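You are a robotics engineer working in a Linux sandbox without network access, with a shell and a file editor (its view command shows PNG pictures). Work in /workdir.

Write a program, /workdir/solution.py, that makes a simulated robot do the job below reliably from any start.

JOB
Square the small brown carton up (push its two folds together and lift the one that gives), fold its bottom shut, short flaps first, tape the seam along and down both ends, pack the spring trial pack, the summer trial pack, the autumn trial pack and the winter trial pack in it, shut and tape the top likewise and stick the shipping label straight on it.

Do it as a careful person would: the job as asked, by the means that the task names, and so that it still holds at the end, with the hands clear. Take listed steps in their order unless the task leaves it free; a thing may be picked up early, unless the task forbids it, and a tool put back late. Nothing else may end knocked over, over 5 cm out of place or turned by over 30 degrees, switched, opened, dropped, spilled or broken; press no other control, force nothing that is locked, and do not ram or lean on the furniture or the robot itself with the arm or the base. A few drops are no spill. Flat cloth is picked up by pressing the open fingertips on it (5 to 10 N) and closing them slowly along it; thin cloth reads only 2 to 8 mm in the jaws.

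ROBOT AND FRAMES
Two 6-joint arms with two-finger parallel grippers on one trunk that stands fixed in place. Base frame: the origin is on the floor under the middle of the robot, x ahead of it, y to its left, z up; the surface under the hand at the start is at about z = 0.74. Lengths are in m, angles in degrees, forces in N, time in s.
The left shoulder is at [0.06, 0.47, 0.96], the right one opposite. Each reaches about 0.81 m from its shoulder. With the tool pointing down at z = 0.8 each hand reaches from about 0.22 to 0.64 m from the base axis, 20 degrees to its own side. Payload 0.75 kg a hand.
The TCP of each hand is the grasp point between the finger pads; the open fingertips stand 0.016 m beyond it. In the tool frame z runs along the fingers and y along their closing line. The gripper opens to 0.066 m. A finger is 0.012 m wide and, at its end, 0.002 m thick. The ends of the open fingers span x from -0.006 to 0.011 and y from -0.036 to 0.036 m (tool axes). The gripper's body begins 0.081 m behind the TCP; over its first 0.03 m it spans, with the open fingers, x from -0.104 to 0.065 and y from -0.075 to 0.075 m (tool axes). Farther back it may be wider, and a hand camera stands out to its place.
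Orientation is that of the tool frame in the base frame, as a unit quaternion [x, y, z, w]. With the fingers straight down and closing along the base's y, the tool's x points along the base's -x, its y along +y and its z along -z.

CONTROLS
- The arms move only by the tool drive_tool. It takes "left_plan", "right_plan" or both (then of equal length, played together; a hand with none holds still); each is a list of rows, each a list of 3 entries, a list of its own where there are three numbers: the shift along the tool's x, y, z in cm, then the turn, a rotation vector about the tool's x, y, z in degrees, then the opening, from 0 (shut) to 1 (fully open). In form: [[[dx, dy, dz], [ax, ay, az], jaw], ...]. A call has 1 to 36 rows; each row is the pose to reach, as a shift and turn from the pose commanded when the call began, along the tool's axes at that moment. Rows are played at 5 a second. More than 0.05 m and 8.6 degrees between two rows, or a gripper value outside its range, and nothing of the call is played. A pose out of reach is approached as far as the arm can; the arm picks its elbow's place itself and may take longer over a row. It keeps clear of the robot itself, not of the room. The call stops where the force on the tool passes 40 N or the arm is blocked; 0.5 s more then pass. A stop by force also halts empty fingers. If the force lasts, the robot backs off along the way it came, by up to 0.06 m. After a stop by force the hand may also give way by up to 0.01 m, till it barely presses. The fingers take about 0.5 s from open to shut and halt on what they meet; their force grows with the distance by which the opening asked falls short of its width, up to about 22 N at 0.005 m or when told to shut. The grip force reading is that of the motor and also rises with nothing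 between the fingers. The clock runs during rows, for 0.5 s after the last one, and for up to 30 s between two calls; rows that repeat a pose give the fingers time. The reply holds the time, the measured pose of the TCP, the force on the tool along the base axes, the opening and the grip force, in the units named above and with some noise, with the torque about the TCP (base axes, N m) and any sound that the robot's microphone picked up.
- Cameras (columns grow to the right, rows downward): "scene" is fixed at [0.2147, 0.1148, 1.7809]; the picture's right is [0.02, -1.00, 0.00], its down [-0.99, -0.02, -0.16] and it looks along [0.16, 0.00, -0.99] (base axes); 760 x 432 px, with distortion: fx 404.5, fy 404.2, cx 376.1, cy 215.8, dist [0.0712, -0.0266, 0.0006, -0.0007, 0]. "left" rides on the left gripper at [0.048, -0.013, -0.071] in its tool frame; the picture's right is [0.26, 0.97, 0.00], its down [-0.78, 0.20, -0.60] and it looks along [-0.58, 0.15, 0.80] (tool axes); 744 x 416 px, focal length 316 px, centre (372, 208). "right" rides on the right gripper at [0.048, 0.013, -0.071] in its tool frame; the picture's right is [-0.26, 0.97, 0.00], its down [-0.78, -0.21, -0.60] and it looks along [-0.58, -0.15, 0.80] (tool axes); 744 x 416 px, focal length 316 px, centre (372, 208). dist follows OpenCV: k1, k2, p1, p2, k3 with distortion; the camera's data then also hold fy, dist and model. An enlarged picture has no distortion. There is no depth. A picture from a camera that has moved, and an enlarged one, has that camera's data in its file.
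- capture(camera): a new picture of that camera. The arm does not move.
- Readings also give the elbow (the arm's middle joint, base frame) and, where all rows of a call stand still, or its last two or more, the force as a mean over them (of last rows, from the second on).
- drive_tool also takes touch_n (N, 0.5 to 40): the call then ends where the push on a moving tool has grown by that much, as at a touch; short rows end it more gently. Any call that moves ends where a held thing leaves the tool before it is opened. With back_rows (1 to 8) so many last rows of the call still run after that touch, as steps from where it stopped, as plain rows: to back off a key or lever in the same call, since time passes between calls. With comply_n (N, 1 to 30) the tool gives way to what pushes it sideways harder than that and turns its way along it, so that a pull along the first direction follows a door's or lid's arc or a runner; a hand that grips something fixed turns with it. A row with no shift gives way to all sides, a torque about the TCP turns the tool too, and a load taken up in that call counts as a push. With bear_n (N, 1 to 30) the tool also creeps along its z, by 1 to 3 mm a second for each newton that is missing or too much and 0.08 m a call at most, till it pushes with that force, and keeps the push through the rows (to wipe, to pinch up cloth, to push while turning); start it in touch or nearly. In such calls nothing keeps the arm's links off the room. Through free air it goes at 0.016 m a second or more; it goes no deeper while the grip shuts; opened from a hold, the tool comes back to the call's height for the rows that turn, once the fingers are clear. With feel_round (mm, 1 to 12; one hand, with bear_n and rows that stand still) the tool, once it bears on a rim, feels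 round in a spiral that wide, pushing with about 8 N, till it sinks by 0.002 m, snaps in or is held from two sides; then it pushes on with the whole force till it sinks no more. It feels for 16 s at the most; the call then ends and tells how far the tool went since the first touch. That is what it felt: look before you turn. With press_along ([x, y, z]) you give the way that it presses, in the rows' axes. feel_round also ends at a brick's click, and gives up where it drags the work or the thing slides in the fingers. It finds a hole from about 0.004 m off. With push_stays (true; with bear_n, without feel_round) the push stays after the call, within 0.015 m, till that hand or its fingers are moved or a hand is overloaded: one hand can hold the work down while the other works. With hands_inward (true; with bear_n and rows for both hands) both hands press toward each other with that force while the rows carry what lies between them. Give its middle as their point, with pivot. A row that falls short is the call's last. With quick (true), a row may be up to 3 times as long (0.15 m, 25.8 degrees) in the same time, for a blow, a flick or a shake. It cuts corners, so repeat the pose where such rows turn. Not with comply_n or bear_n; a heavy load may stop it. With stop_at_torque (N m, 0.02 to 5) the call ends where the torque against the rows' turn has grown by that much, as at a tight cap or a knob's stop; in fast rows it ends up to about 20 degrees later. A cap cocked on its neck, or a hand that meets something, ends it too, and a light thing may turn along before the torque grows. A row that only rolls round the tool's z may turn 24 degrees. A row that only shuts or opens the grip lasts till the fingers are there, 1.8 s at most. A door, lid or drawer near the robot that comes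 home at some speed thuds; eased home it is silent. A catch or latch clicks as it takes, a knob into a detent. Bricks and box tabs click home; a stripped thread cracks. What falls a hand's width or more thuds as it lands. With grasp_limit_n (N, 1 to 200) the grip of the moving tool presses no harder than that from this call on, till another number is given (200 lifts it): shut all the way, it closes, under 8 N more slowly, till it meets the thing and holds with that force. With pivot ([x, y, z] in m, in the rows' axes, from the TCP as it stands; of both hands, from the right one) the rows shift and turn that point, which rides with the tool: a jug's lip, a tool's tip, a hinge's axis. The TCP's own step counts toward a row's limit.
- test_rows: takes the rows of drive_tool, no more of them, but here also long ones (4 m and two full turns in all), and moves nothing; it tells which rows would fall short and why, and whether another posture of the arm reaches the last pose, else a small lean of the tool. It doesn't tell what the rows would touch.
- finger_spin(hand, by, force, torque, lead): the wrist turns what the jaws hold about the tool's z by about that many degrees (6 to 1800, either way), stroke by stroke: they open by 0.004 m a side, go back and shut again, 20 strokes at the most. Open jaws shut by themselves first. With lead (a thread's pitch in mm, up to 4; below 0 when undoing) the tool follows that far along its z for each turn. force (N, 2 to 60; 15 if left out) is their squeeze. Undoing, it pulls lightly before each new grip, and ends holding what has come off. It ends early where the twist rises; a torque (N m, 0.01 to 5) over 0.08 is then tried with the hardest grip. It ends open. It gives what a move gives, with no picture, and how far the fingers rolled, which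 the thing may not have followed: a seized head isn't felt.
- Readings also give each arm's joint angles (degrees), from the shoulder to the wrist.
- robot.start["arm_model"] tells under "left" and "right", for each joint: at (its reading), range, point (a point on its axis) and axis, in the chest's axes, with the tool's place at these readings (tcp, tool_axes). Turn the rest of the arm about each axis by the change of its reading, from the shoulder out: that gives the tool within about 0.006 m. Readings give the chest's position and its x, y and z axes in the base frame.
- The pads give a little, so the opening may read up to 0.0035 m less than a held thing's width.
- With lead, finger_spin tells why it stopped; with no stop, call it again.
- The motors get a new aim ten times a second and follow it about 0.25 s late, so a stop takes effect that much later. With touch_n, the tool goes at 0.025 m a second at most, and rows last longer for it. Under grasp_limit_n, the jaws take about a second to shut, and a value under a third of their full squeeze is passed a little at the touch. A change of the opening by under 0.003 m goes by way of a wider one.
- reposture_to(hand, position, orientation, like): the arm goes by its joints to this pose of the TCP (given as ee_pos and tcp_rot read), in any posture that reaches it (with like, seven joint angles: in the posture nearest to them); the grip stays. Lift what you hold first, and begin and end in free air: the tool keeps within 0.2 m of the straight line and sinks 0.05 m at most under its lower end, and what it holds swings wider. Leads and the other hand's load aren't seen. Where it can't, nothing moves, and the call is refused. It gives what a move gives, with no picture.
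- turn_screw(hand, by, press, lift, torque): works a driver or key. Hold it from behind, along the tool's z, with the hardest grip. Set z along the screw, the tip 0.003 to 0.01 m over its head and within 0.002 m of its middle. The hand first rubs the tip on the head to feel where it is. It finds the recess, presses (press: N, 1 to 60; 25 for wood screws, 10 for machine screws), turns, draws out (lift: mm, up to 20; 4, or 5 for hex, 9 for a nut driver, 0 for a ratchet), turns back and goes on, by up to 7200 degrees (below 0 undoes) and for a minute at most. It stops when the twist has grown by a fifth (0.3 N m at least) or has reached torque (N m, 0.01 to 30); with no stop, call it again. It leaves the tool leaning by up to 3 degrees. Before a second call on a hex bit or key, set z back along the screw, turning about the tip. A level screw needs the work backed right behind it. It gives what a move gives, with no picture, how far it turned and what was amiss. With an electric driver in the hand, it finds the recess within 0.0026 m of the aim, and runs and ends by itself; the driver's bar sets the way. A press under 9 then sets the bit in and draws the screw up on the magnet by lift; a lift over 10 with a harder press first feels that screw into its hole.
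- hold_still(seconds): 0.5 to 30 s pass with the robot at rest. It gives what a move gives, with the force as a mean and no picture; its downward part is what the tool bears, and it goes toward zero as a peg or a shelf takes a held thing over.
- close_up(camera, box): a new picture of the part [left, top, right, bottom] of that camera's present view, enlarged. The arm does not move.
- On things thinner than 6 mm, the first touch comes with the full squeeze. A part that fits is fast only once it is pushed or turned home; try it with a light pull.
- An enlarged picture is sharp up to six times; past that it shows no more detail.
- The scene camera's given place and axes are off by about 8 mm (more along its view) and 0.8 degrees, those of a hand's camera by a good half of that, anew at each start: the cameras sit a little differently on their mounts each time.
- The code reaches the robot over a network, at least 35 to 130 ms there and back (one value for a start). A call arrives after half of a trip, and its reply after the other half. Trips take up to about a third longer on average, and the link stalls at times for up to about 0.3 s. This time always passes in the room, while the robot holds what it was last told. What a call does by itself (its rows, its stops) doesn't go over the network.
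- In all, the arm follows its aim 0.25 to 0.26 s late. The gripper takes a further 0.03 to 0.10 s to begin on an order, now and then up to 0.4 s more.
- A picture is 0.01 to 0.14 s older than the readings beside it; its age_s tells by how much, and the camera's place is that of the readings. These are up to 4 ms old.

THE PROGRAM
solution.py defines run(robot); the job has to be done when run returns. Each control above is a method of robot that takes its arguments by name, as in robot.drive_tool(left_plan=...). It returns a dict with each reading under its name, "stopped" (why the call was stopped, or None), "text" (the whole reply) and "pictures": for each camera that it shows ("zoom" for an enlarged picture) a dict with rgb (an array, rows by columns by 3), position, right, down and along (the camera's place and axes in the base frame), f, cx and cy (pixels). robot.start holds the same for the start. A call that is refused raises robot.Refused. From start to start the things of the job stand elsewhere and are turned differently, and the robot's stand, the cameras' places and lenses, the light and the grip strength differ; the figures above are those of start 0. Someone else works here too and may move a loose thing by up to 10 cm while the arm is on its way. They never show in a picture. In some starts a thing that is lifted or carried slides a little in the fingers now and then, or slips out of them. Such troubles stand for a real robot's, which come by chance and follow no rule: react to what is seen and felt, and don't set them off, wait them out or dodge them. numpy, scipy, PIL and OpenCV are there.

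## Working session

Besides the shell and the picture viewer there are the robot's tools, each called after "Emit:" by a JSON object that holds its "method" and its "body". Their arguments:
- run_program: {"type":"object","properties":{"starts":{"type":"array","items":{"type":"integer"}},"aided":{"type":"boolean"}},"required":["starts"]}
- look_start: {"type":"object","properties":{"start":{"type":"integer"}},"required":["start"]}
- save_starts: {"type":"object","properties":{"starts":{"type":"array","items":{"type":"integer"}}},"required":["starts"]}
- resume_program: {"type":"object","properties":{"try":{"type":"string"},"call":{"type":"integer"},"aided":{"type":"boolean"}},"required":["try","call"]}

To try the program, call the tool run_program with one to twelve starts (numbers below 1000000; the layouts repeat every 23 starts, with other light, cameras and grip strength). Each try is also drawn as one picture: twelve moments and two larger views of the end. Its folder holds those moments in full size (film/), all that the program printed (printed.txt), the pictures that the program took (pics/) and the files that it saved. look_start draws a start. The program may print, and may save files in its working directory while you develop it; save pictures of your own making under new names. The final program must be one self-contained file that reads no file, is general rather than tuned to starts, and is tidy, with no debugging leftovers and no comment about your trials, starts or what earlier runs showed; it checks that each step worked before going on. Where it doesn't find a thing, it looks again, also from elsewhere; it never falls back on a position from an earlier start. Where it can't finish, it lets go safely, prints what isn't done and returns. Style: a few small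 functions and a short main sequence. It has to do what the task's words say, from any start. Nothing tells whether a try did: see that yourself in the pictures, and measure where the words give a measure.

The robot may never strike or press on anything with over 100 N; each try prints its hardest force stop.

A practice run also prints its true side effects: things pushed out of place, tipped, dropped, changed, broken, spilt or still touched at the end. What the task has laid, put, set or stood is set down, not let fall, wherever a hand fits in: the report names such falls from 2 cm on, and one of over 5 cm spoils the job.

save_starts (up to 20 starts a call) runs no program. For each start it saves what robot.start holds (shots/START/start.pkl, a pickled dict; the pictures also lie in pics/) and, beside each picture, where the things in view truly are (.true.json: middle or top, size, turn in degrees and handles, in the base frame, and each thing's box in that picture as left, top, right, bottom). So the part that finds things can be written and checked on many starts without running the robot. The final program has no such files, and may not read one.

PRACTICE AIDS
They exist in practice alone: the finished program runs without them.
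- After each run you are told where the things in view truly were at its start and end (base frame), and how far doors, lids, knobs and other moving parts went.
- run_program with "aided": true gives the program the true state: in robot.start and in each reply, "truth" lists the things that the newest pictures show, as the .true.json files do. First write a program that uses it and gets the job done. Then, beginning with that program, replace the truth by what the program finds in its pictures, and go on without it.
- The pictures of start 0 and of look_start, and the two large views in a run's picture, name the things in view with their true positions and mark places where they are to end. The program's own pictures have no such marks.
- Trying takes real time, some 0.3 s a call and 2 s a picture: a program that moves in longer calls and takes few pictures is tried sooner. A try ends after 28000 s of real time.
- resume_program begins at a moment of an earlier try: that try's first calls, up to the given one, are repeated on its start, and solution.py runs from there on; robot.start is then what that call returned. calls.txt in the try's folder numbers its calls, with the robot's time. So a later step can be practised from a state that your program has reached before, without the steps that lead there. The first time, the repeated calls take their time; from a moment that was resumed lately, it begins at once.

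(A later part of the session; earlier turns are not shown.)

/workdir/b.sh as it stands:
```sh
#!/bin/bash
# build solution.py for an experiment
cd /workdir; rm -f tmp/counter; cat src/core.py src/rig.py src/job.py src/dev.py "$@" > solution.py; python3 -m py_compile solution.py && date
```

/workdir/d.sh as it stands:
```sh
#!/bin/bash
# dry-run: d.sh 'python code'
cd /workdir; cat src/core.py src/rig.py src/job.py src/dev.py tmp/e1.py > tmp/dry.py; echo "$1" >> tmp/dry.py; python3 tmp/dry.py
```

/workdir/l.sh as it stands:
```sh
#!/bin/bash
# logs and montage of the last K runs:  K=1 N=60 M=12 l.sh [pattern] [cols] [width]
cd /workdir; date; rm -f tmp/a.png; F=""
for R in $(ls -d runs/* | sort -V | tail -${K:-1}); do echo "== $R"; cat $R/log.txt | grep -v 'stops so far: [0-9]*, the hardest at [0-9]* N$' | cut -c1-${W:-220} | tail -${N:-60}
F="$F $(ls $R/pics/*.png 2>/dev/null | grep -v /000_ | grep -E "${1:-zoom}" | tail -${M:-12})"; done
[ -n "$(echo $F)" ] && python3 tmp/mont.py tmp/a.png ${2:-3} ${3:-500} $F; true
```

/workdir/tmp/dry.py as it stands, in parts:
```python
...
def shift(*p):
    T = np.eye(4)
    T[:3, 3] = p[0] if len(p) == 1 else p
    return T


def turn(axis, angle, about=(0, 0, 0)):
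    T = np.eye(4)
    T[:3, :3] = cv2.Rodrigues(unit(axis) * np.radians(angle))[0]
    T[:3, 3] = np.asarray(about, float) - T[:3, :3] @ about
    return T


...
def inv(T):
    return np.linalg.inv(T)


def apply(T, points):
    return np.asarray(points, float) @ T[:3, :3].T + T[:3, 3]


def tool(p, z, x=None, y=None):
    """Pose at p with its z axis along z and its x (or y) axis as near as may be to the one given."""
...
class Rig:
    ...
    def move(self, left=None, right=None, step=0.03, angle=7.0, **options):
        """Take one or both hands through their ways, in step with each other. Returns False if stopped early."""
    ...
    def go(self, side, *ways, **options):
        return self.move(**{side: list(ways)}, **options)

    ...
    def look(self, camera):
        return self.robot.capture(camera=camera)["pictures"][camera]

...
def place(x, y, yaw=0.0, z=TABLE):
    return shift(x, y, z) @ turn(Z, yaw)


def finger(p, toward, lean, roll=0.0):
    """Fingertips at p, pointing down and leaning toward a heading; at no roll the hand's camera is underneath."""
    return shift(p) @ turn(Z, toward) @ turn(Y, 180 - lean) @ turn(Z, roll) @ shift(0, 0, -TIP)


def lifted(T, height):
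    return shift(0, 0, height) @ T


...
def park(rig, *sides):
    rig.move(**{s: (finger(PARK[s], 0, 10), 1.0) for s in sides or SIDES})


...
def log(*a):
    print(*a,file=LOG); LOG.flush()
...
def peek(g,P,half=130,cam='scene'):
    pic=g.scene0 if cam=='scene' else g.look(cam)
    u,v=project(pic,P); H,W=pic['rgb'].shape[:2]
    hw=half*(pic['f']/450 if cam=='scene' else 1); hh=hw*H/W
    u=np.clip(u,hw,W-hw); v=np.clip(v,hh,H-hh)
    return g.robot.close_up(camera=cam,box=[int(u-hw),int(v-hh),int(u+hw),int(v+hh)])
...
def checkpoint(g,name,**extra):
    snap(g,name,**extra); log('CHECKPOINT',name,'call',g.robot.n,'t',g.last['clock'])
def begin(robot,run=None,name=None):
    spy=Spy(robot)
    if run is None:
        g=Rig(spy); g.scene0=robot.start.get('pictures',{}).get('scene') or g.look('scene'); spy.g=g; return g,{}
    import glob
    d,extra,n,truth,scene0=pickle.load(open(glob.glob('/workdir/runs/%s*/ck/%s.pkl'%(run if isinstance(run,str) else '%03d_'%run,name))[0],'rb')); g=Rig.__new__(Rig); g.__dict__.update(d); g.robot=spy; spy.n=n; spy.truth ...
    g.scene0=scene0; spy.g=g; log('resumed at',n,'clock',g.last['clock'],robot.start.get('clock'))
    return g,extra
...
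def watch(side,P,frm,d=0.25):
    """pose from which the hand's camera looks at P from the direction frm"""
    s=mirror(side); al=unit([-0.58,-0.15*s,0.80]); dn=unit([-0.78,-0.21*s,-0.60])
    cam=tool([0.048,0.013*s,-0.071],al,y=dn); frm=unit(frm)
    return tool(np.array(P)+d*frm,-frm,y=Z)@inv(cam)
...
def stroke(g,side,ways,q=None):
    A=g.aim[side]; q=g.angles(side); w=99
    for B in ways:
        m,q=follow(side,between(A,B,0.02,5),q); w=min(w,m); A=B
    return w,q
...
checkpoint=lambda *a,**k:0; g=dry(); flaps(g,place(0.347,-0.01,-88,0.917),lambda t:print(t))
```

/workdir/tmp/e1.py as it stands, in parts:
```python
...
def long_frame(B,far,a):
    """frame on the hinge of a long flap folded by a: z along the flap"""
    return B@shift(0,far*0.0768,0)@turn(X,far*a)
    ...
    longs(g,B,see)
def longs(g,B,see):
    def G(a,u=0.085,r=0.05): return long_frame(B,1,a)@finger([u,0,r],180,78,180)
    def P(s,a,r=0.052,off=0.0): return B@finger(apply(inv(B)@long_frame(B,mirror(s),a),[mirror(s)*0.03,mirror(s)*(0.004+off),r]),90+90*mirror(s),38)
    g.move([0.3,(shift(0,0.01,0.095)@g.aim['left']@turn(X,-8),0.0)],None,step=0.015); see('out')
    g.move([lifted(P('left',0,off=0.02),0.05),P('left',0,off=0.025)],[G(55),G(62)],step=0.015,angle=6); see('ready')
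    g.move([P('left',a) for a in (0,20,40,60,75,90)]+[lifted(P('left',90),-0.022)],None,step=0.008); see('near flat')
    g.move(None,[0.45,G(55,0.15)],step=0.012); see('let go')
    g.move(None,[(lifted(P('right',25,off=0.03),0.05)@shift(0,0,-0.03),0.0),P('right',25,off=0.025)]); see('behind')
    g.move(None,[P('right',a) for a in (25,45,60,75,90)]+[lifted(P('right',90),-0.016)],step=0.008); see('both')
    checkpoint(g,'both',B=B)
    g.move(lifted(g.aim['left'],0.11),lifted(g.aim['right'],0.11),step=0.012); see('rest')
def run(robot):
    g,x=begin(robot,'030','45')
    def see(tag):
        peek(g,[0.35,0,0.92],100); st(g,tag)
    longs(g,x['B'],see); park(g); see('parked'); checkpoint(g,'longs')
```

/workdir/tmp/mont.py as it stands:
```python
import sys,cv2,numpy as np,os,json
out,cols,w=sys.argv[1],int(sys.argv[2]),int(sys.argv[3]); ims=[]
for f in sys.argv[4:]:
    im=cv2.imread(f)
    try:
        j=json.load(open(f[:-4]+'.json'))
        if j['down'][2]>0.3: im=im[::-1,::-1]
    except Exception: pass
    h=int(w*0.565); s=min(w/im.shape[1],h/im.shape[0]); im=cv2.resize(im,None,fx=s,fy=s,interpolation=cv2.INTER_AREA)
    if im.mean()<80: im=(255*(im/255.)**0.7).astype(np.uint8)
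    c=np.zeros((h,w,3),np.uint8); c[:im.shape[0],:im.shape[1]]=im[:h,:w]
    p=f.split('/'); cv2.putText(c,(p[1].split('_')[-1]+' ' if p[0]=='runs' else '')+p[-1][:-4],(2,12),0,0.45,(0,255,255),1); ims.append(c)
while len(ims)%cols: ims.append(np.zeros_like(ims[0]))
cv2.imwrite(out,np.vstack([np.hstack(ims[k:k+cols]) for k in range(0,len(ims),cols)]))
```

```bash
cd /workdir; sed -i "s/g.aim\['left'\]@turn(X,-8)/g.aim['left']@turn(X,10)/" tmp/e1.py; ./d.sh "checkpoint=lambda *a,**k:0; g=dry(); flaps(g,place(0.347,-0.01,-88,0.917),lambda t:print(t))" | grep -A3 '^45' && ./b.sh tmp/e1.py; cut -c1-180 runs/019_start8/log.txt | tail -20; sed -n '/^def run/,$p' runs/019_start8/solution.py; for r in 016 017 018 019 020 021; do ls runs/${r}_*/pics/*zoom.png 2>/dev/null | wc -l; done
```

```text
45
  dry t23  l m29 f2 e56 [61. 29. 58. -4. 79. 63.]
out
  dry t28  l m43 f7 e61 [ 61.   6. 107.  28.  36. -45.] r m47 f2 e99 [ 29.  23. 124. 121.  66. -35.]
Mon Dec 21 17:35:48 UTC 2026
  LIMIT right -58.9 [ 0.4376 -0.3007  0.9252] [  22.   -3.  136. -234.    5.   77.]
  #29 drive_tool:  | right hand out of reach, approached as far as the arm can: row 17 (row 17: the arm can't take that pose from this posture; short by 0.003 m and 2.0 degrees)
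20 r #29 t46 p [ 0.4344 -0.2822  0.9253] e [0. 0. 0.] [ 0. -0. -0.] F [3.8 2.7 2.7] M [0.91, 0.07, -0.03] w 0.0235 q [  28.   -2.  135. -133.    4.  -18.]
{'name': 'red tape gun', 'centre': [0.424, -0.27, 0.869], 'size': [0.307, 0.125, 0.058], 'yaw': 106.0, 'tilt': 87, 'foot_top_z': [0.703, 1.036], 'handles': [[0.433, -0.295, 0.961]]
  LIMIT right -66.4 [ 0.4456 -0.3512  0.8842] [   2.    9.  141. -241.   37.   82.]
  #31 drive_tool:  | right hand out of reach, approached as far as the arm can: row 2 (row 2: joint 4 at its end (1 is at the shoulder); short by 0.006 m and 1.0 degrees)
40 r #31 t47 p [ 0.4341 -0.2843  0.924 ] e [0. 0. 0.] [-0. -0.  0.] F [2.2 2.1 4.1] M [0.91, 0.21, -0.01] w 0.0235 q [  27.   -2.  136. -174.    5.   24.]
{'name': 'red tape gun', 'centre': [0.424, -0.276, 0.867], 'size': [0.307, 0.125, 0.058], 'yaw': 106.0, 'tilt': 87, 'foot_top_z': [0.701, 1.033], 'handles': [[0.433, -0.303, 0.957]
  LIMIT right -70.0 [ 0.4498 -0.3777  0.8461] [  -9.   24.  138. -245.   58.   81.]
  #33 drive_tool:  | right hand out of reach, approached as far as the arm can: row 1 (row 1: joint 4 at its end (1 is at the shoulder); short by 0.005 m and 1.0 degrees)
55 r #33 t48 p [ 0.4336 -0.2868  0.9226] e [0. 0. 0.] [ 0. -0. -0.] F [2.1 0.4 3.5] M [0.86, 0.27, 0.12] w 0.0237 q [  26.   -2.  137. -172.    6.   22.]
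{'name': 'red tape gun', 'centre': [0.423, -0.277, 0.866], 'size': [0.307, 0.125, 0.058], 'yaw': 105.0, 'tilt': 87, 'foot_top_z': [0.699, 1.032], 'handles': [[0.433, -0.305, 0.956]
  LIMIT right -67.4 [ 0.4467 -0.3579  0.8641] [  -5.   19.  140. -242.   55.   84.]
  #35 drive_tool:  | right hand out of reach, approached as far as the arm can: row 1 (row 1: joint 4 at its end (1 is at the shoulder); short by 0.005 m and 2.0 degrees)
pull r #35 t48 p [ 0.4338 -0.2864  0.9233] e [0. 0. 0.] [-0.  0. -0.] F [1.  1.5 4.3] M [0.85, 0.29, 0.05] w 0.0237 q [  26.   -2.  137. -175.    6.   25.]
{'name': 'red tape gun', 'centre': [0.424, -0.277, 0.866], 'size': [0.307, 0.125, 0.058], 'yaw': 105.0, 'tilt': 87, 'foot_top_z': [0.7, 1.032], 'handles': [[0.433, -0.305, 0.956]]}
  LIMIT right -107.0 [ 0.4356 -0.2883  0.9714] [  20.   -8.  134. -282.   12.  132.]
  #37 drive_tool:  | right hand out of reach, approached as far as the arm can: row 2 (row 2: joint 4 at its end (1 is at the shoulder); short by 0.006 m and 1.0 degrees)
away r #37 t50 p [ 0.4327 -0.2879  0.9231] e [0. 0. 0.] [-0.  0.  0.] F [2.  1.4 0.8] M [0.69, -0.11, -0.07] w 0.0237 q [  26.   -2.  137. -174.    5.   24.]
{'name': 'red tape gun', 'centre': [0.422, -0.279, 0.866], 'size': [0.307, 0.125, 0.058], 'yaw': 106.0, 'tilt': 86, 'foot_top_z': [0.7, 1.032], 'handles': [[0.432, -0.307, 0.956]]}
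def run(robot):
    g,e=begin(robot,18,'up'); C=e['C']; b=44
    H=tool([-0.085,-0.024,0],[sind(b),0,-cosd(b)],x=[-1,0,0]); tr=-C[:3,0]
    P=lambda u,z,phi: gun_at(apply(C,[u,0,z]),tr,phi)@H
    def see(tag):
        show(g,'right',tag); g.robot.close_up(camera='left',box=[180,60,560,272]); log(g.robot.now.get('red tape gun'),g.robot.now.get('C',{}).get('centre'),[k for k in g.robot.now if 'C' not in k])
    g.move(watch('left',apply(C,[0.15,0,0.05]),[-0.75,0.9,0.4],0.3),P(0.24,0.07,-25),step=0.015,angle=4); see('above')
    touch(g,'right',(0,0,-0.08),4); see('touch'); z=(inv(C)@g.aim['right']@inv(H)@shift(ROLLER))[2,3]; log('z',z)
    g.go('right',P(0.24,z-0.006,-25),P(0.17,z-0.006,-25),step=0.006); see('drag1')
    g.go('right',P(0.10,z-0.006,-25),step=0.006); see('drag2')
    checkpoint(g,'laid',C=C,z=z,H=H)
    g.go('right',P(0.10,z-0.006,20),step=0.006,angle=4); see('20')
    g.go('right',P(0.10,z-0.003,40),step=0.006,angle=4); see('40')
    g.go('right',P(0.10,z+0.002,55),step=0.006,angle=4); see('55')
    g.go('right',P(0.08,z+0.02,55),step=0.006,angle=4); see('pull')
    g.go('right',P(0.06,z+0.06,30),step=0.006,angle=4); see('away')
0
0
0
0
0
0
```

Emit:
{"method": "resume_program", "body": {"try": "030_start11", "call": 81, "aided": true}}

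```text
start 11: the program ran to its end; ended at 165 s after 16 calls; force stops 0; side effects: none; picture: runs/031_start11/film.png
truly, at the start (base frame, m): small brown carton middle [0.387, -0.12, 0.742], turned -88.0 degrees; spring trial pack middle [0.31, 0.357, 0.76], turned -109.0 degrees; small brown carton inside top [0.343, -0.122, 0.818], turned -88.0 degrees; summer trial pack middle [0.29, 0.193, 0.76], turned 73.0 degrees; autumn trial pack middle [0.442, 0.344, 0.76], turned 149.0 degrees; winter trial pack middle [0.438, 0.142, 0.76], turned 128.0 degrees; shipping label middle [0.575, 0.172, 0.815], turned -97.0 degrees; small brown carton left wall middle [0.386, -0.085, 0.748], turned to 2.0 degrees (shut 90.0, open 0.0); small brown carton left bottom flap middle [0.301, -0.088, 0.748], turned to 0.0 degrees (shut 90.0, open 0.0); small brown carton front bottom flap middle [0.298, -0.123, 0.742], turned to 0.0 degrees (shut 90.0, open 0.0); small brown carton left top flap middle [0.471, -0.083, 0.748], turned to 0.0 degrees (shut 90.0, open 0.0); small brown carton front top flap middle [0.476, -0.118, 0.742], turned to 0.0 degrees (shut 90.0, open 0.0); small brown carton back wall middle [0.392, -0.27, 0.751], turned to 178.0 degrees (shut 90.0, open 0.0); small brown carton back bottom flap middle [0.303, -0.273, 0.751], turned to 0.0 degrees (shut 90.0, open 0.0); small brown carton back top flap middle [0.48, -0.267, 0.751], turned to 0.0 degrees (shut 90.0, open 0.0); label feeder middle [0.601, 0.168, 0.777], turned -97.0 degrees
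truly, at the end (base frame, m): small brown carton middle [0.294, -0.003, 0.866], turned -100.0 degrees; spring trial pack middle [0.31, 0.357, 0.76], turned -109.0 degrees; small brown carton inside top [0.37, -0.017, 0.911], turned -100.0 degrees; summer trial pack middle [0.571, 0.409, 0.76], turned 91.0 degrees; autumn trial pack middle [0.442, 0.344, 0.76], turned 149.0 degrees; winter trial pack middle [0.495, 0.113, 0.76], turned 112.0 degrees; shipping label middle [0.575, 0.172, 0.815], turned -97.0 degrees; small brown carton right wall middle [0.349, -0.129, 0.866], turned to 88.6 degrees (shut 90.0, open 0.0); red tape gun middle [0.418, -0.505, 0.769], turned 16.0 degrees; small brown carton right bottom flap middle [0.357, -0.092, 0.915], turned to 86.8 degrees (shut 90.0, open 0.0); small brown carton left wall middle [0.39, 0.091, 0.866], turned to 88.6 degrees (shut 90.0, open 0.0); small brown carton left bottom flap middle [0.382, 0.054, 0.918], turned to 82.7 degrees (shut 90.0, open 0.0); small brown carton right top flap middle [0.349, -0.129, 0.782], turned to -0.0 degrees (shut 90.0, open 0.0); small brown carton back bottom flap middle [0.425, -0.031, 0.95], turned to 31.8 degrees (shut 90.0, open 0.0); small brown carton front bottom flap middle [0.301, -0.005, 0.955], turned to 10.9 degrees (shut 90.0, open 0.0); small brown carton back wall middle [0.445, -0.035, 0.866], turned to 91.4 degrees (shut 90.0, open 0.0)
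truly, parts that move: small brown carton left wall turns from 90 (shut) to 0 (open) degrees: 2 at the start, 2 to 89.8 on the way, 88.6 at the end; small brown carton left bottom flap turns from 90 (shut) to 0 (open) degrees: 0 at the start, -1.5 to 99 on the way, 82.7 at the end; small brown carton front bottom flap turns from 90 (shut) to 0 (open) degrees: 0 at the start, -2.9 to 24.9 on the way, 10.9 at the end; small brown carton left top flap turns from 90 (shut) to 0 (open) degrees: 0 at the start, 0 to 8.2 on the way, 1.5 at the end; small brown carton front top flap turns from 90 (shut) to 0 (open) degrees: 0 at the start, -9.9 to 2.8 on the way, -1.3 at the end; small brown carton back wall turns from 90 (shut) to 0 (open) degrees: 178 at the start, 90.2 to 178 on the way, 91.4 at the end; small brown carton back bottom flap turns from 90 (shut) to 0 (open) degrees: 0 at the start, 0 to 66.3 on the way, 31.8 at the end; small brown carton back top flap turns from 90 (shut) to 0 (open) degrees: 0 at the start, 0 to 1.6 on the way, 1.4 at the end
```

```bash
cd /workdir; M=15 ./l.sh zoom 4 400
```

```text
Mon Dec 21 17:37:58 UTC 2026
== runs/031_start11
resumed at 81 clock 135.8 135.8
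out #83 bbf=41.3 btf=1.5 bw=92.1 fbf=-1.2 lbf=83.9 lw=87.9 rbf=88.3 rtf=-0.0 rw=87.9 | ([0.262, -0.016, 0.866], -86.0, 90) | F [ 3.9 -7.4  1.3] [1.4 0.1 1.8]
ready #85 bbf=56.7 btf=1.4 bw=92.6 fbf=-1.0 lbf=85.9 lw=87.4 rbf=88.8 rtf=-0.0 rw=87.4 | ([0.266, -0.013, 0.867], -86.0, 88) | F [ 0.4 -1.1  1.3] [-0.7  0.1  3.6]
near flat #87 bbf=57.3 bw=90.5 fbf=24.1 ftf=-8.3 lbf=87.3 lw=89.5 rbf=87.8 rtf=-0.0 rw=89.5 | ([0.299, -0.013, 0.866], -97.0, 90) | F [-10.6   8.7  23.1] [ 4.2 -4.2  0.5]
let go #89 bbf=30.1 bw=91.4 fbf=23.8 ftf=-9.9 lbf=86.0 lw=88.6 rbf=86.7 rtf=-0.0 rw=88.6 | ([0.301, -0.013, 0.866], -97.0, 90) | F [-7.9  3.3 21.2] [ 3.5  1.7 -3.1]
behind #91 bbf=22.7 bw=91.2 fbf=24.3 ftf=-9.7 lbf=85.7 ltf=8.2 lw=88.8 rbf=85.4 rw=88.8 | ([0.303, -0.015, 0.866], -96.0, 90) | F [-6.2 -0.6 18.4] [-2.  -1.2  8.6]
both #93 bbf=66.3 bw=92.0 fbf=24.9 ftf=-9.6 lbf=87.4 lw=88.0 rbf=89.0 rtf=-0.0 rw=88.0 | ([0.305, -0.015, 0.866], -95.0, 90) | F [-6.4 -1.9 18.6] [ -7.6 -10.5  21.6]
CHECKPOINT both call 93 t 159.2
rest #95 bbf=31.9 bw=91.4 fbf=11.1 ftf=-1.3 lbf=82.8 lw=88.6 rbf=86.8 rtf=-0.0 rw=88.6 | ([0.299, -0.005, 0.872], -100.0, 92) | F [-0.4 -0.5 -1.9] [ 0.6  1.1 -3.4]
parked #97 bbf=31.8 fbf=10.9 lbf=82.7 ltf=1.5 lw=88.6 rbf=86.8 rtf=-0.0 rw=88.6 | ([0.294, -0.003, 0.866], -100.0, 90) | F [ 2.8 -1.2  1.6] [3.  0.7 1.3]
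CHECKPOINT longs call 97 t 165.3
```

View /workdir/tmp/a.png

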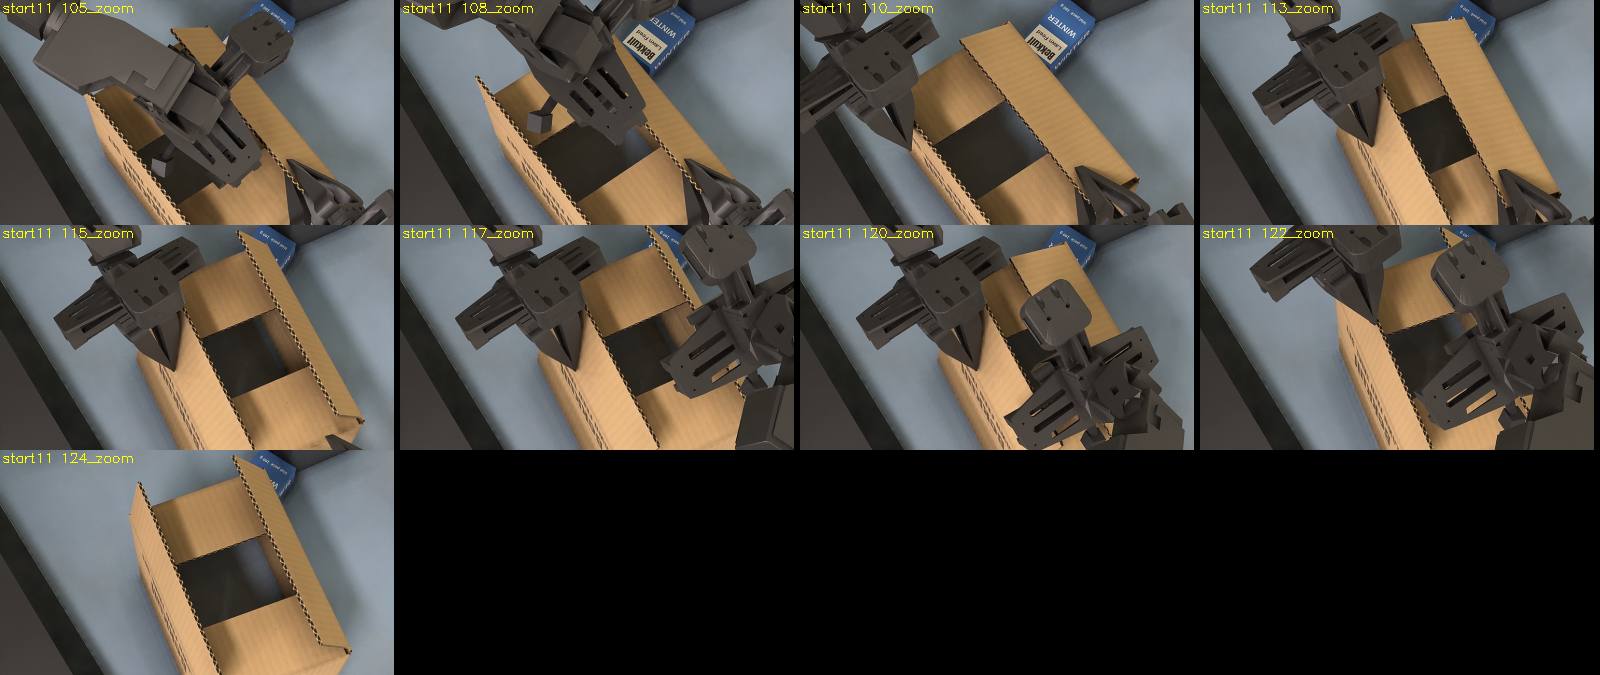

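```bash
cd /workdir; python3 - <<'E'
s=open('tmp/e1.py').read()
a=s.index("def longs"); b=s.index("def run(robot)")
s=s[:a]+'''def longs(g,B,see):
    def on(far,a,u,r,off=0.0): return apply(inv(B)@long_frame(B,far,a),[u,far*(0.003+off),r])
    def G(a,u=0.085,r=0.05): return long_frame(B,1,a)@finger([u,0,r],180,78,180)
    def pin(z): return B@shift(-0.012,0.024,z)@turn(X,-6)@finger([0,0,0],0,22,-90)
    def P(a,r=0.052,off=0.0): return B@finger(on(-1,a,0.025,r,off),180,48)
    g.move([0.3,(shift(0,0.01,0.095)@g.aim['left']@turn(X,10),0.0)],None,step=0.015); see('out')
    g.move([pin(0.08),pin(0.05),pin(0.03)],[G(58),G(70),G(82)],step=0.015,angle=5); see('rolled')
    g.move(pin(-0.002),None,step=0.008); see('pinned')
    g.move([None,pin(-0.008),pin(-0.018)],[0.15,G(84,0.115),G(84,0.15)],step=0.008); see('let go')
    g.move(None,[(lifted(P(0,off=0.03),0.05)@shift(0,0,-0.05),0.0),P(0,off=0.025)]); see('behind')
    g.move(None,[P(a) for a in (0,20,40,60,75,90)]+[lifted(P(90),-0.012)],step=0.008); see('both')
    checkpoint(g,'both',B=B)
    g.move(lifted(g.aim['left'],0.08)@turn(X,8),lifted(g.aim['right'],0.11),step=0.012); see('rest')
'''+s[b:]
open('tmp/e1.py','w').write(s)
E
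./d.sh "checkpoint=lambda *a,**k:0; g=dry(); flaps(g,place(0.347,-0.01,-88,0.917),lambda t:print(t))" | tail -15 && ./b.sh tmp/e1.py
```

```text
45
  dry t23  l m29 f2 e56 [61. 29. 58. -4. 79. 63.]
out
  dry t26  l m38 f6 e57 [50. 32. 65. 19. 70. 48.] r m43 f6 e99 [ 30.  27. 126. 126.  72. -61.]
rolled
  dry t27  l m37 f1 e66 [50. 33. 69. 20. 65. 46.]
pinned
  dry t30  l m36 f0 e69 [50. 34. 71. 20. 62. 45.] r m43 f1 e99 [ 19.  26. 132. 117.  78. -64.]
let go
  dry t34  r m43 f8 e99 [ 55.   2. 117.  56.  32. -78.]
behind
  dry t38  r m54 f2 e99 [ 46.  16. 110.  67.  36. -97.]
both
  dry t41  l m37 f1 e70 [48. 27. 70. 26. 65. 44.] r m55 f3 e99 [ 46.   7. 100.  48.  47. -72.]
rest
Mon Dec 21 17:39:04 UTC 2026
```

Emit:
{"method": "resume_program", "body": {"try": "030_start11", "call": 81, "aided": true}}

```text
start 11: the program ran to its end; ended at 161 s after 16 calls; force stops 0; side effects: none; picture: runs/032_start11/film.png
truly, at the start (base frame, m): small brown carton middle [0.387, -0.12, 0.742], turned -88.0 degrees; spring trial pack middle [0.31, 0.357, 0.76], turned -109.0 degrees; small brown carton inside top [0.343, -0.122, 0.818], turned -88.0 degrees; summer trial pack middle [0.29, 0.193, 0.76], turned 73.0 degrees; autumn trial pack middle [0.442, 0.344, 0.76], turned 149.0 degrees; winter trial pack middle [0.438, 0.142, 0.76], turned 128.0 degrees; shipping label middle [0.575, 0.172, 0.815], turned -97.0 degrees; small brown carton left wall middle [0.386, -0.085, 0.748], turned to 2.0 degrees (shut 90.0, open 0.0); small brown carton left bottom flap middle [0.301, -0.088, 0.748], turned to 0.0 degrees (shut 90.0, open 0.0); small brown carton front bottom flap middle [0.298, -0.123, 0.742], turned to 0.0 degrees (shut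 90.0, open 0.0); small brown carton left top flap middle [0.471, -0.083, 0.748], turned to 0.0 degrees (shut 90.0, open 0.0); small brown carton front top flap middle [0.476, -0.118, 0.742], turned to 0.0 degrees (shut 90.0, open 0.0); small brown carton back wall middle [0.392, -0.27, 0.751], turned to 178.0 degrees (shut 90.0, open 0.0); small brown carton back bottom flap middle [0.303, -0.273, 0.751], turned to 0.0 degrees (shut 90.0, open 0.0); small brown carton back top flap middle [0.48, -0.267, 0.751], turned to 0.0 degrees (shut 90.0, open 0.0); label feeder middle [0.601, 0.168, 0.777], turned -97.0 degrees
truly, at the end (base frame, m): small brown carton middle [0.301, -0.034, 0.866], turned -73.0 degrees; spring trial pack middle [0.31, 0.357, 0.76], turned -109.0 degrees; small brown carton inside top [0.374, -0.011, 0.911], turned -73.0 degrees; summer trial pack middle [0.571, 0.409, 0.76], turned 91.0 degrees; autumn trial pack middle [0.442, 0.344, 0.76], turned 149.0 degrees; winter trial pack middle [0.495, 0.117, 0.76], turned 107.0 degrees; shipping label middle [0.575, 0.172, 0.815], turned -97.0 degrees; red tape gun middle [0.418, -0.505, 0.769], turned 16.0 degrees; small brown carton right wall middle [0.409, -0.12, 0.866], turned to 87.8 degrees (shut 90.0, open 0.0); small brown carton left wall middle [0.342, 0.093, 0.866], turned to 87.8 degrees (shut 90.0, open 0.0); small brown carton right bottom flap middle [0.398, -0.084, 0.914], turned to 88.7 degrees (shut 90.0, open 0.0); small brown carton left bottom flap middle [0.352, 0.056, 0.915], turned to 87.6 degrees (shut 90.0, open 0.0); small brown carton front bottom flap middle [0.313, -0.03, 0.953], turned to 19.2 degrees (shut 90.0, open 0.0); small brown carton right top flap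 middle [0.408, -0.12, 0.781], turned to -0.0 degrees (shut 90.0, open 0.0); small brown carton left top flap middle [0.342, 0.093, 0.781], turned to 0.3 degrees (shut 90.0, open 0.0); small brown carton back bottom flap middle [0.42, -0.002, 0.94], turned to 52.3 degrees (shut 90.0, open 0.0)
truly, parts that move: small brown carton left wall turns from 90 (shut) to 0 (open) degrees: 2 at the start, 2 to 87.9 on the way, 87.8 at the end; small brown carton left bottom flap turns from 90 (shut) to 0 (open) degrees: 0 at the start, 0 to 95.1 on the way, 87.6 at the end; small brown carton front bottom flap turns from 90 (shut) to 0 (open) degrees: 0 at the start, -2.8 to 41.2 on the way, 19.2 at the end; small brown carton left top flap turns from 90 (shut) to 0 (open) degrees: 0 at the start, 0 to 0.3 on the way, 0.3 at the end; small brown carton front top flap turns from 90 (shut) to 0 (open) degrees: 0 at the start, -10.8 to 0.8 on the way, 0.8 at the end; small brown carton back wall turns from 90 (shut) to 0 (open) degrees: 178 at the start, 92.1 to 178 on the way, 92.2 at the end; small brown carton back bottom flap turns from 90 (shut) to 0 (open) degrees: 0 at the start, 0 to 90.3 on the way, 52.3 at the end; small brown carton back top flap turns from 90 (shut) to 0 (open) degrees: 0 at the start, 0 to 18.9 on the way, 5.6 at the end
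```

```bash
cd /workdir; M=15 ./l.sh zoom 4 400
```

```text
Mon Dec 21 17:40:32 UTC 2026
== runs/032_start11
resumed at 81 clock 135.8 135.8
out #83 bbf=41.3 btf=1.5 bw=92.1 fbf=-1.2 lbf=83.9 lw=87.9 rbf=88.3 rtf=-0.0 rw=87.9 | ([0.262, -0.016, 0.866], -86.0, 90) | F [ 3.9 -7.4  1.3] [1.4 0.1 1.8]
rolled #85 bbf=70.8 btf=1.3 bw=92.6 fbf=-1.2 lbf=87.6 lw=87.4 rbf=89.2 rtf=-0.0 rw=87.4 | ([0.268, -0.015, 0.868], -85.0, 89) | F [ 0.7 -1.6  1.1] [-0.1 -1.   7.7]
pinned #87 bbf=71.5 btf=1.3 bw=92.6 fbf=-1.2 lbf=87.7 lw=87.4 rbf=89.2 rtf=-0.0 rw=87.4 | ([0.267, -0.015, 0.869], -85.0, 90) | F [ 0.6  0.9 14.1] [1.4 0.5 5.4]
let go #89 bbf=90.1 btf=1.7 bw=92.6 fbf=-1.2 lbf=89.8 lw=87.4 rbf=89.8 rtf=-0.0 rw=87.4 | ([0.268, -0.017, 0.866], -85.0, 90) | F [ 1.7 -0.9 13.4] [ 2.2  1.1 -3.5]
behind #91 bbf=90.3 btf=1.7 bw=92.6 fbf=-1.3 lbf=90.0 ltf=0.3 lw=87.4 rbf=90.0 rw=87.4 | ([0.268, -0.017, 0.866], -85.0, 90) | F [ 0.8 -0.8 12.6] [ 1.6 -0.6  2.2]
both #93 bbf=90.0 btf=18.9 bw=92.6 fbf=41.2 ftf=-10.8 lbf=89.7 lw=87.4 rbf=89.7 rw=87.4 | ([0.296, -0.013, 0.865], -84.0, 91) | F [ 4.5 -1.8  7.6] [-6.  -2.4 16. ]
CHECKPOINT both call 93 t 154.8
rest #95 bbf=52.3 btf=5.6 bw=92.2 fbf=19.2 ftf=0.8 lbf=87.6 lw=87.8 rbf=88.7 rw=87.8 | ([0.301, -0.034, 0.866], -73.0, 90) | F [ 2.9 -2.8 -1.4] [ 0.2  0.9 -2.3]
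parked #97 bbf=52.3 fbf=19.2 lbf=87.6 ltf=0.3 lw=87.8 rbf=88.7 rtf=-0.0 rw=87.8 | ([0.301, -0.034, 0.866], -73.0, 90) | F [ 2.5 -1.   1.9] [2.6 1.2 0.9]
CHECKPOINT longs call 97 t 161.2
```

View /workdir/tmp/a.png

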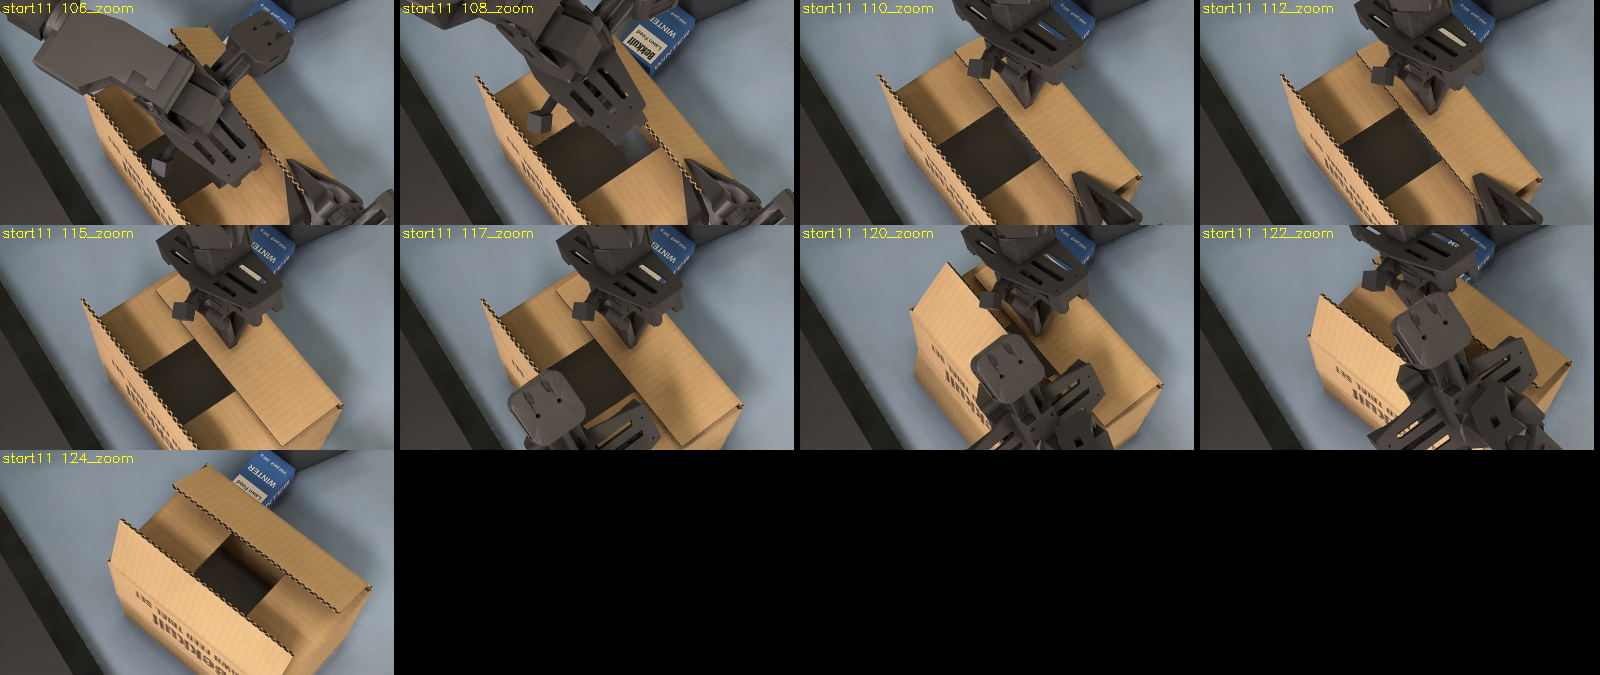

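```bash
cd /workdir; python3 - <<'E'
s=open('tmp/e1.py').read()
a=s.index("def longs"); b=s.index("def run(robot)")
s=s[:a]+'''def longs(g,B,see):
    def G(far,a,u=0.088,r=0.052): return long_frame(B,far,a)@finger([u,0,r],180,78,180)
    def pin(z): return B@shift(-0.012,0.028,z)@turn(X,-6)@finger([0,0,0],0,22,-90)
    def both(z): return B@finger([-0.03,0,z],0,30)
    g.move([0.3,(shift(0,0.01,0.095)@g.aim['left']@turn(X,10),0.0)],None,step=0.015); see('out')
    g.move([pin(0.08),pin(0.05),pin(0.03),pin(0.003)],[G(1,58),G(1,70),G(1,82),None],step=0.015,angle=5); see('pinned')
    g.move([None,pin(-0.003),pin(-0.010)],[0.15,G(1,84,0.115),G(1,84,0.15)],step=0.008); see('let go')
    g.move(None,[(G(-1,0,0.15),0.7)]); g.move(None,[G(-1,0),0.0],step=0.012); see('gripped')
    g.move(None,[G(-1,a) for a in (15,30,45)],step=0.008,angle=5); see('45')
    g.move([pin(0.075),(both(0.075),1.0)],[None,G(-1,70)],step=0.012); see('above')
    g.move([both(0.03),both(0.003)],[G(-1,82),None],step=0.008); see('on')
    g.move([None,both(-0.003),both(-0.014)],[0.15,G(-1,84,0.115),G(-1,84,0.15)],step=0.008); see('both')
    g.move(None,[lifted(G(-1,45,0.19),0.05)]); park(g,'right')
    checkpoint(g,'both',B=B)
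'''+s[b:].replace("park(g); see('parked'); checkpoint(g,'longs')","see('parked')")
open('tmp/e1.py','w').write(s)
E
./d.sh "checkpoint=lambda *a,**k:0; g=dry(); flaps(g,place(0.347,-0.01,-88,0.917),lambda t:print(t))" | tail -19 && ./b.sh tmp/e1.py; ls runs/019_start8/pics | head -40
```

```text
  dry t23  l m29 f2 e56 [61. 29. 58. -4. 79. 63.]
out
  dry t26  l m37 f6 e55 [49. 33. 68. 20. 66. 46.] r m43 f6 e99 [ 30.  27. 127. 126.  72. -61.]
pinned
  dry t28  l m36 f0 e68 [49. 34. 69. 20. 64. 45.] r m43 f1 e99 [ 19.  26. 132. 117.  78. -64.]
let go
  dry t32  r m35 f8 e99 [ 23.   2. 143. 101.  68.  36.]
  dry t33  r m36 f2 e99 [ 36.   6. 137. 111.  60.  35.]
gripped
  dry t36  r m42 f4 e99 [ 29.  18. 125. 100.  72.  82.]
45
  dry t41  l m36 f7 e57 [ 50.  18.  82.  21.  58. -45.] r m43 f2 e99 [ 27.  27. 120. 100.  79. 103.]
above
  dry t44  l m49 f1 e83 [ 50.  21.  90.  25.  47. -51.] r m40 f2 e99 [ 27.  30. 119. 101.  82. 112.]
on
  dry t46  l m47 f0 e90 [ 50.  23.  92.  26.  44. -53.] r m39 f1 e99 [ 17.  29. 124.  92.  87. 111.]
both
  dry t48  r m40 f4 e99 [ 11.   6. 130.  85.  83.  90.]
  dry t53  r m44 f4 e99 [ 19. -27. 116.  -3.  82.  19.]
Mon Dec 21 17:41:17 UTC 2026ls: cannot access 'runs/019_start8/pics': No such file or directory
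```

Emit:
{"method": "resume_program", "body": {"try": "030_start11", "call": 81, "aided": true}}

```text
start 11: the program ran to its end; ended at 171 s after 20 calls; force stops 0; side effects: trial carton back bottom is still touched; trial carton front bottom is still touched; picture: runs/033_start11/film.png
truly, at the start (base frame, m): small brown carton middle [0.387, -0.12, 0.742], turned -88.0 degrees; spring trial pack middle [0.31, 0.357, 0.76], turned -109.0 degrees; small brown carton inside top [0.343, -0.122, 0.818], turned -88.0 degrees; summer trial pack middle [0.29, 0.193, 0.76], turned 73.0 degrees; autumn trial pack middle [0.442, 0.344, 0.76], turned 149.0 degrees; winter trial pack middle [0.438, 0.142, 0.76], turned 128.0 degrees; shipping label middle [0.575, 0.172, 0.815], turned -97.0 degrees; small brown carton left wall middle [0.386, -0.085, 0.748], turned to 2.0 degrees (shut 90.0, open 0.0); small brown carton left bottom flap middle [0.301, -0.088, 0.748], turned to 0.0 degrees (shut 90.0, open 0.0); small brown carton front bottom flap middle [0.298, -0.123, 0.742], turned to 0.0 degrees (shut 90.0, open 0.0); small brown carton left top flap middle [0.471, -0.083, 0.748], turned to 0.0 degrees (shut 90.0, open 0.0); small brown carton front top flap middle [0.476, -0.118, 0.742], turned to 0.0 degrees (shut 90.0, open 0.0); small brown carton back wall middle [0.392, -0.27, 0.751], turned to 178.0 degrees (shut 90.0, open 0.0); small brown carton back bottom flap middle [0.303, -0.273, 0.751], turned to 0.0 degrees (shut 90.0, open 0.0); small brown carton back top flap middle [0.48, -0.267, 0.751], turned to 0.0 degrees (shut 90.0, open 0.0); label feeder middle [0.601, 0.168, 0.777], turned -97.0 degrees
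truly, at the end (base frame, m): small brown carton middle [0.255, -0.025, 0.866], turned -85.0 degrees; spring trial pack middle [0.31, 0.357, 0.76], turned -109.0 degrees; small brown carton inside top [0.332, -0.018, 0.911], turned -85.0 degrees; summer trial pack middle [0.571, 0.409, 0.76], turned 91.0 degrees; autumn trial pack middle [0.442, 0.344, 0.76], turned 149.0 degrees; winter trial pack middle [0.495, 0.117, 0.76], turned 107.0 degrees; shipping label middle [0.575, 0.172, 0.815], turned -97.0 degrees; small brown carton back bottom flap middle [0.371, -0.011, 0.924], turned to 79.7 degrees (shut 90.0, open 0.0); small brown carton left bottom flap middle [0.325, 0.057, 0.913], turned to 89.5 degrees (shut 90.0, open 0.0); small brown carton front bottom flap middle [0.293, -0.021, 0.919], turned to 87.7 degrees (shut 90.0, open 0.0); small brown carton back wall middle [0.408, -0.008, 0.866], turned to 89.1 degrees (shut 90.0, open 0.0); small brown carton left wall middle [0.321, 0.095, 0.866], turned to 90.9 degrees (shut 90.0, open 0.0); small brown carton right bottom flap middle [0.338, -0.09, 0.913], turned to 89.6 degrees (shut 90.0, open 0.0); small brown carton right wall middle [0.342, -0.128, 0.866], turned to 90.9 degrees (shut 90.0, open 0.0); small brown carton back top flap middle [0.407, -0.008, 0.778], turned to 1.1 degrees (shut 90.0, open 0.0); small brown carton left top flap middle [0.321, 0.095, 0.781], turned to 0.3 degrees (shut 90.0, open 0.0)
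truly, parts that move: small brown carton left wall turns from 90 (shut) to 0 (open) degrees: 2 at the start, 2 to 90.9 on the way, 90.9 at the end; small brown carton left bottom flap turns from 90 (shut) to 0 (open) degrees: 0 at the start, 0 to 95.1 on the way, 89.5 at the end; small brown carton front bottom flap turns from 90 (shut) to 0 (open) degrees: 0 at the start, -2.8 to 87.7 on the way, 87.7 at the end; small brown carton left top flap turns from 90 (shut) to 0 (open) degrees: 0 at the start, 0 to 0.3 on the way, 0.3 at the end; small brown carton front top flap turns from 90 (shut) to 0 (open) degrees: 0 at the start, 0 to 1.4 on the way, 1.4 at the end; small brown carton back wall turns from 90 (shut) to 0 (open) degrees: 178 at the start, 89.1 to 178 on the way, 89.1 at the end; small brown carton back bottom flap turns from 90 (shut) to 0 (open) degrees: 0 at the start, 0 to 87.2 on the way, 79.7 at the end; small brown carton back top flap turns from 90 (shut) to 0 (open) degrees: 0 at the start, -0.1 to 2.8 on the way, 1.1 at the end
```

```bash
cd /workdir; M=15 ./l.sh zoom 4 400
```

```text
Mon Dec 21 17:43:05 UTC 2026
== runs/033_start11
resumed at 81 clock 135.8 135.8
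out #83 bbf=41.3 btf=1.5 bw=92.5 fbf=-1.3 lbf=83.4 lw=87.5 rbf=88.5 rtf=-0.0 rw=87.5 | ([0.262, -0.015, 0.866], -86.0, 90) | F [ 2.7 -5.1 -0.6] [ 1.4 -0.1  1.8]
pinned #85 bbf=71.8 btf=1.4 bw=92.6 fbf=-1.3 lbf=87.7 lw=87.4 rbf=89.2 rtf=-0.0 rw=87.4 | ([0.266, -0.017, 0.87], -85.0, 90) | F [ 1.7 -0.4 11.8] [ 0.1 -0.2  4.8]
let go #87 bbf=84.6 btf=2.0 bw=92.6 fbf=-1.3 lbf=89.1 lw=87.4 rbf=89.6 rtf=-0.0 rw=87.4 | ([0.267, -0.016, 0.866], -85.0, 90) | F [0.7 1.  8.7] [ 2.6  1.9 -3.9]
gripped #90 bbf=86.4 btf=0.0 bw=92.4 fbf=-1.8 lbf=89.3 ltf=0.3 lw=87.6 rbf=89.6 rw=87.6 | ([0.264, -0.016, 0.866], -86.0, 90) | F [-0.6  0.3  8.3] [-0.6  0.3  1. ]
45 #92 bbf=87.2 btf=-0.1 bw=92.4 fbf=38.6 lbf=89.4 ltf=0.3 lw=87.6 rbf=89.6 rw=87.6 | ([0.263, -0.017, 0.867], -86.0, 90) | F [-1.7  1.4  8. ] [-1.   1.   0.9]
above #94 bbf=49.8 bw=91.7 fbf=65.2 ftf=1.4 lbf=88.8 lw=88.3 rbf=88.2 rtf=-0.0 rw=88.3 | ([0.254, -0.018, 0.869], -84.0, 91) | F [ 5.5 -5.6  0.2] [-1.5 -1.   2.8]
on #96 bbf=54.5 btf=2.8 bw=90.5 fbf=75.1 lbf=88.9 lw=89.5 rbf=88.6 rtf=-0.0 rw=89.5 | ([0.257, -0.021, 0.866], -84.0, 90) | F [ 0.   3.8 13.6] [-1.1 -2.9  1.2]
both #98 bbf=77.4 btf=1.1 bw=89.1 fbf=86.9 lbf=89.4 lw=90.9 rbf=89.5 rtf=-0.0 rw=90.9 | ([0.255, -0.025, 0.866], -85.0, 90) | F [ 0.6 -1.6 14.2] [ 2.7  1.  -3.4]
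CHECKPOINT both call 100 t 170.8
parked #101 bbf=79.6 btf=1.1 bw=89.1 fbf=87.7 lbf=89.5 ltf=0.3 lw=90.9 rbf=89.6 rw=90.9 | ([0.255, -0.025, 0.866], -85.0, 90) | F [ 1.  -1.8 14.7] [ 1.4 -0.2 -2.7]
```

View /workdir/tmp/a.png

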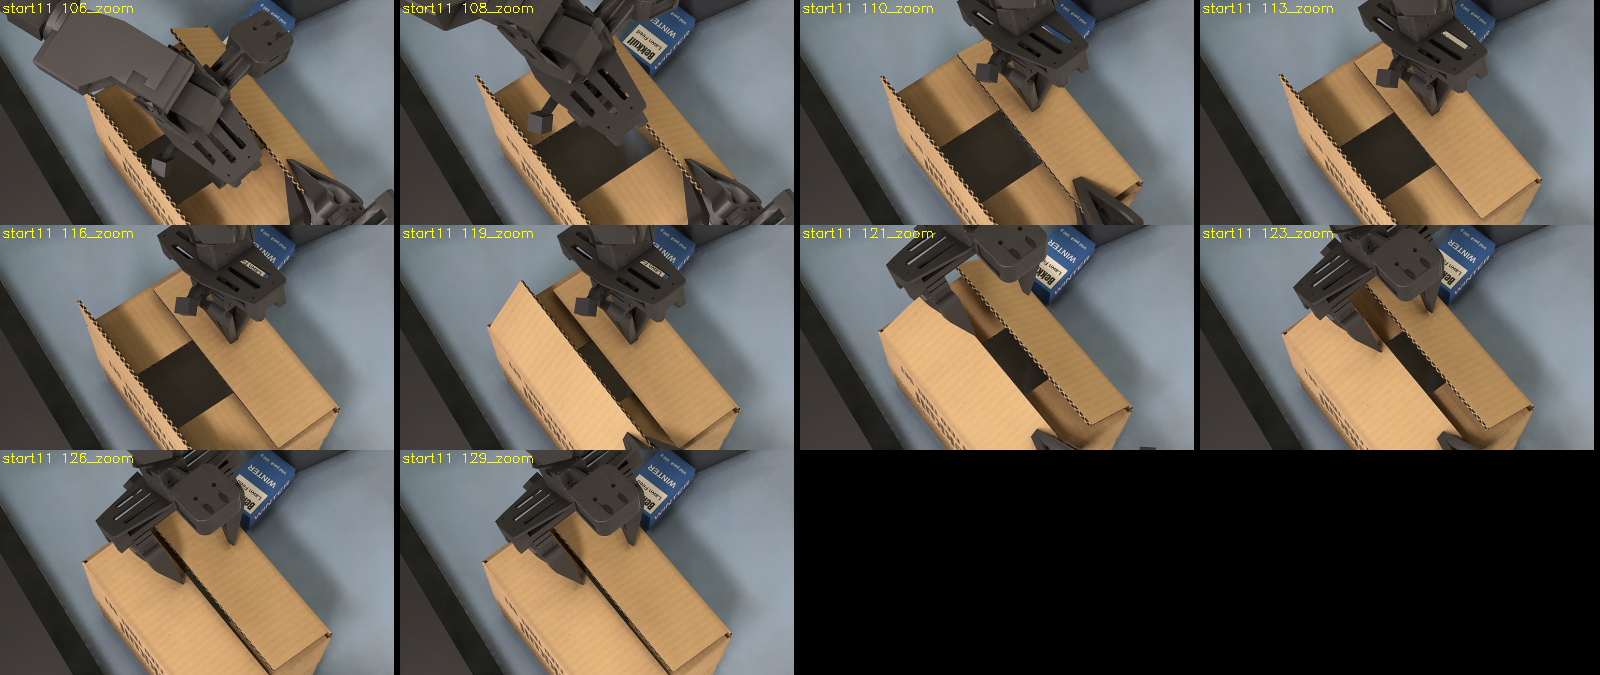

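```bash
cd /workdir; ls runs/019_start8 runs/021_start8 runs/020_start8; ls tmp/*.png | head -30; cat tmp/k2.py | head -60; sed -n '/^def run/,$p' runs/018_start8/solution.py | head -30
```

```text
runs/019_start8:
calls.txt
ck
film.png
log.txt
printed.txt
solution.py

runs/020_start8:
calls.txt
ck
film.png
log.txt
printed.txt
solution.py

runs/021_start8:
calls.txt
ck
film.png
log.txt
printed.txt
solution.py
tmp/a.png
tmp/m0.png
tmp/m12.png
tmp/m18.png
tmp/m6.png
exec(open('/workdir/tmp/k.py').read().split("if __name__")[0])
np.set_printoptions(precision=2,suppress=True,linewidth=200)
def score(c,hd,top):
    best=(-99,0,0)
    for q in (np.array([30,0,120,0,50,0.]),np.array([30,0,120,0,-50,0.])):
        m,s,e=99,99,180
        for T in path(c,hd,top):
            q=joints('right',T,q)
            if q is None: return (-99,0,0)
            m=min(m,margin(q)); s=min(s,abs(q[4])); e=min(e,q[2])
        if m>best[0]: best=(m,s,e)
    return best
for b in (48,0):
  H=tool([-0.078,-0.024,0],[sind(b),0,-cosd(b)],x=[1,0,0]); print('beta',b)
  for c in ((0.36,-0.05),(0.36,-0.12),(0.36,-0.2),(0.42,-0.05),(0.42,-0.12),(0.42,-0.2),(0.48,-0.12),(0.48,-0.2)):
    print(c,' | '.join('%d: '%hd+' '.join('%d/%d/%d'%score(c,hd,top) for top in (0.92,0.848)) for hd in (90,105,120,135,150,165,180)))
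def run(robot):
    g,_=begin(robot)
    (gun if CF(g)[0,3]>0.397 else sweep)(g)
```

```bash
cd /workdir; cp tmp/e1.py tmp/flaps.py; cat > tmp/e1.py <<'E'
def GF(g):
    t=g.robot.truth['red tape gun']; return place(t['centre'][0],t['centre'][1],t['yaw'],0.769)@shift(0.035,-0.002,0)
def run(robot):
    g,x=begin(robot,'033','both')
    g.look('scene'); G=GF(g); log(g.robot.truth['red tape gun'])
    peek(g,apply(G,[0,0,0]),90)
    for frm,d in (([-0.3,0,1],0.2),([-0.1,-0.8,0.7],0.17),([0.1,0.7,0.7],0.17)):
        T=watch('right',apply(G,[0.08,-0.04,0]),G[:3,:3]@frm,d)
        if frm[1]: T=tool(T[:3,3],T[:3,2],x=[-1,0,0]) if False else T
        m,q=stroke(g,'right',[T]); log('margin',m,q)
        if m>0:
            g.go('right',T); peek(g,apply(G,[0.08,-0.04,0]),150,'right')
    park(g,'right')
E
./b.sh tmp/e1.py
```

```text
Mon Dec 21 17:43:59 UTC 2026
```

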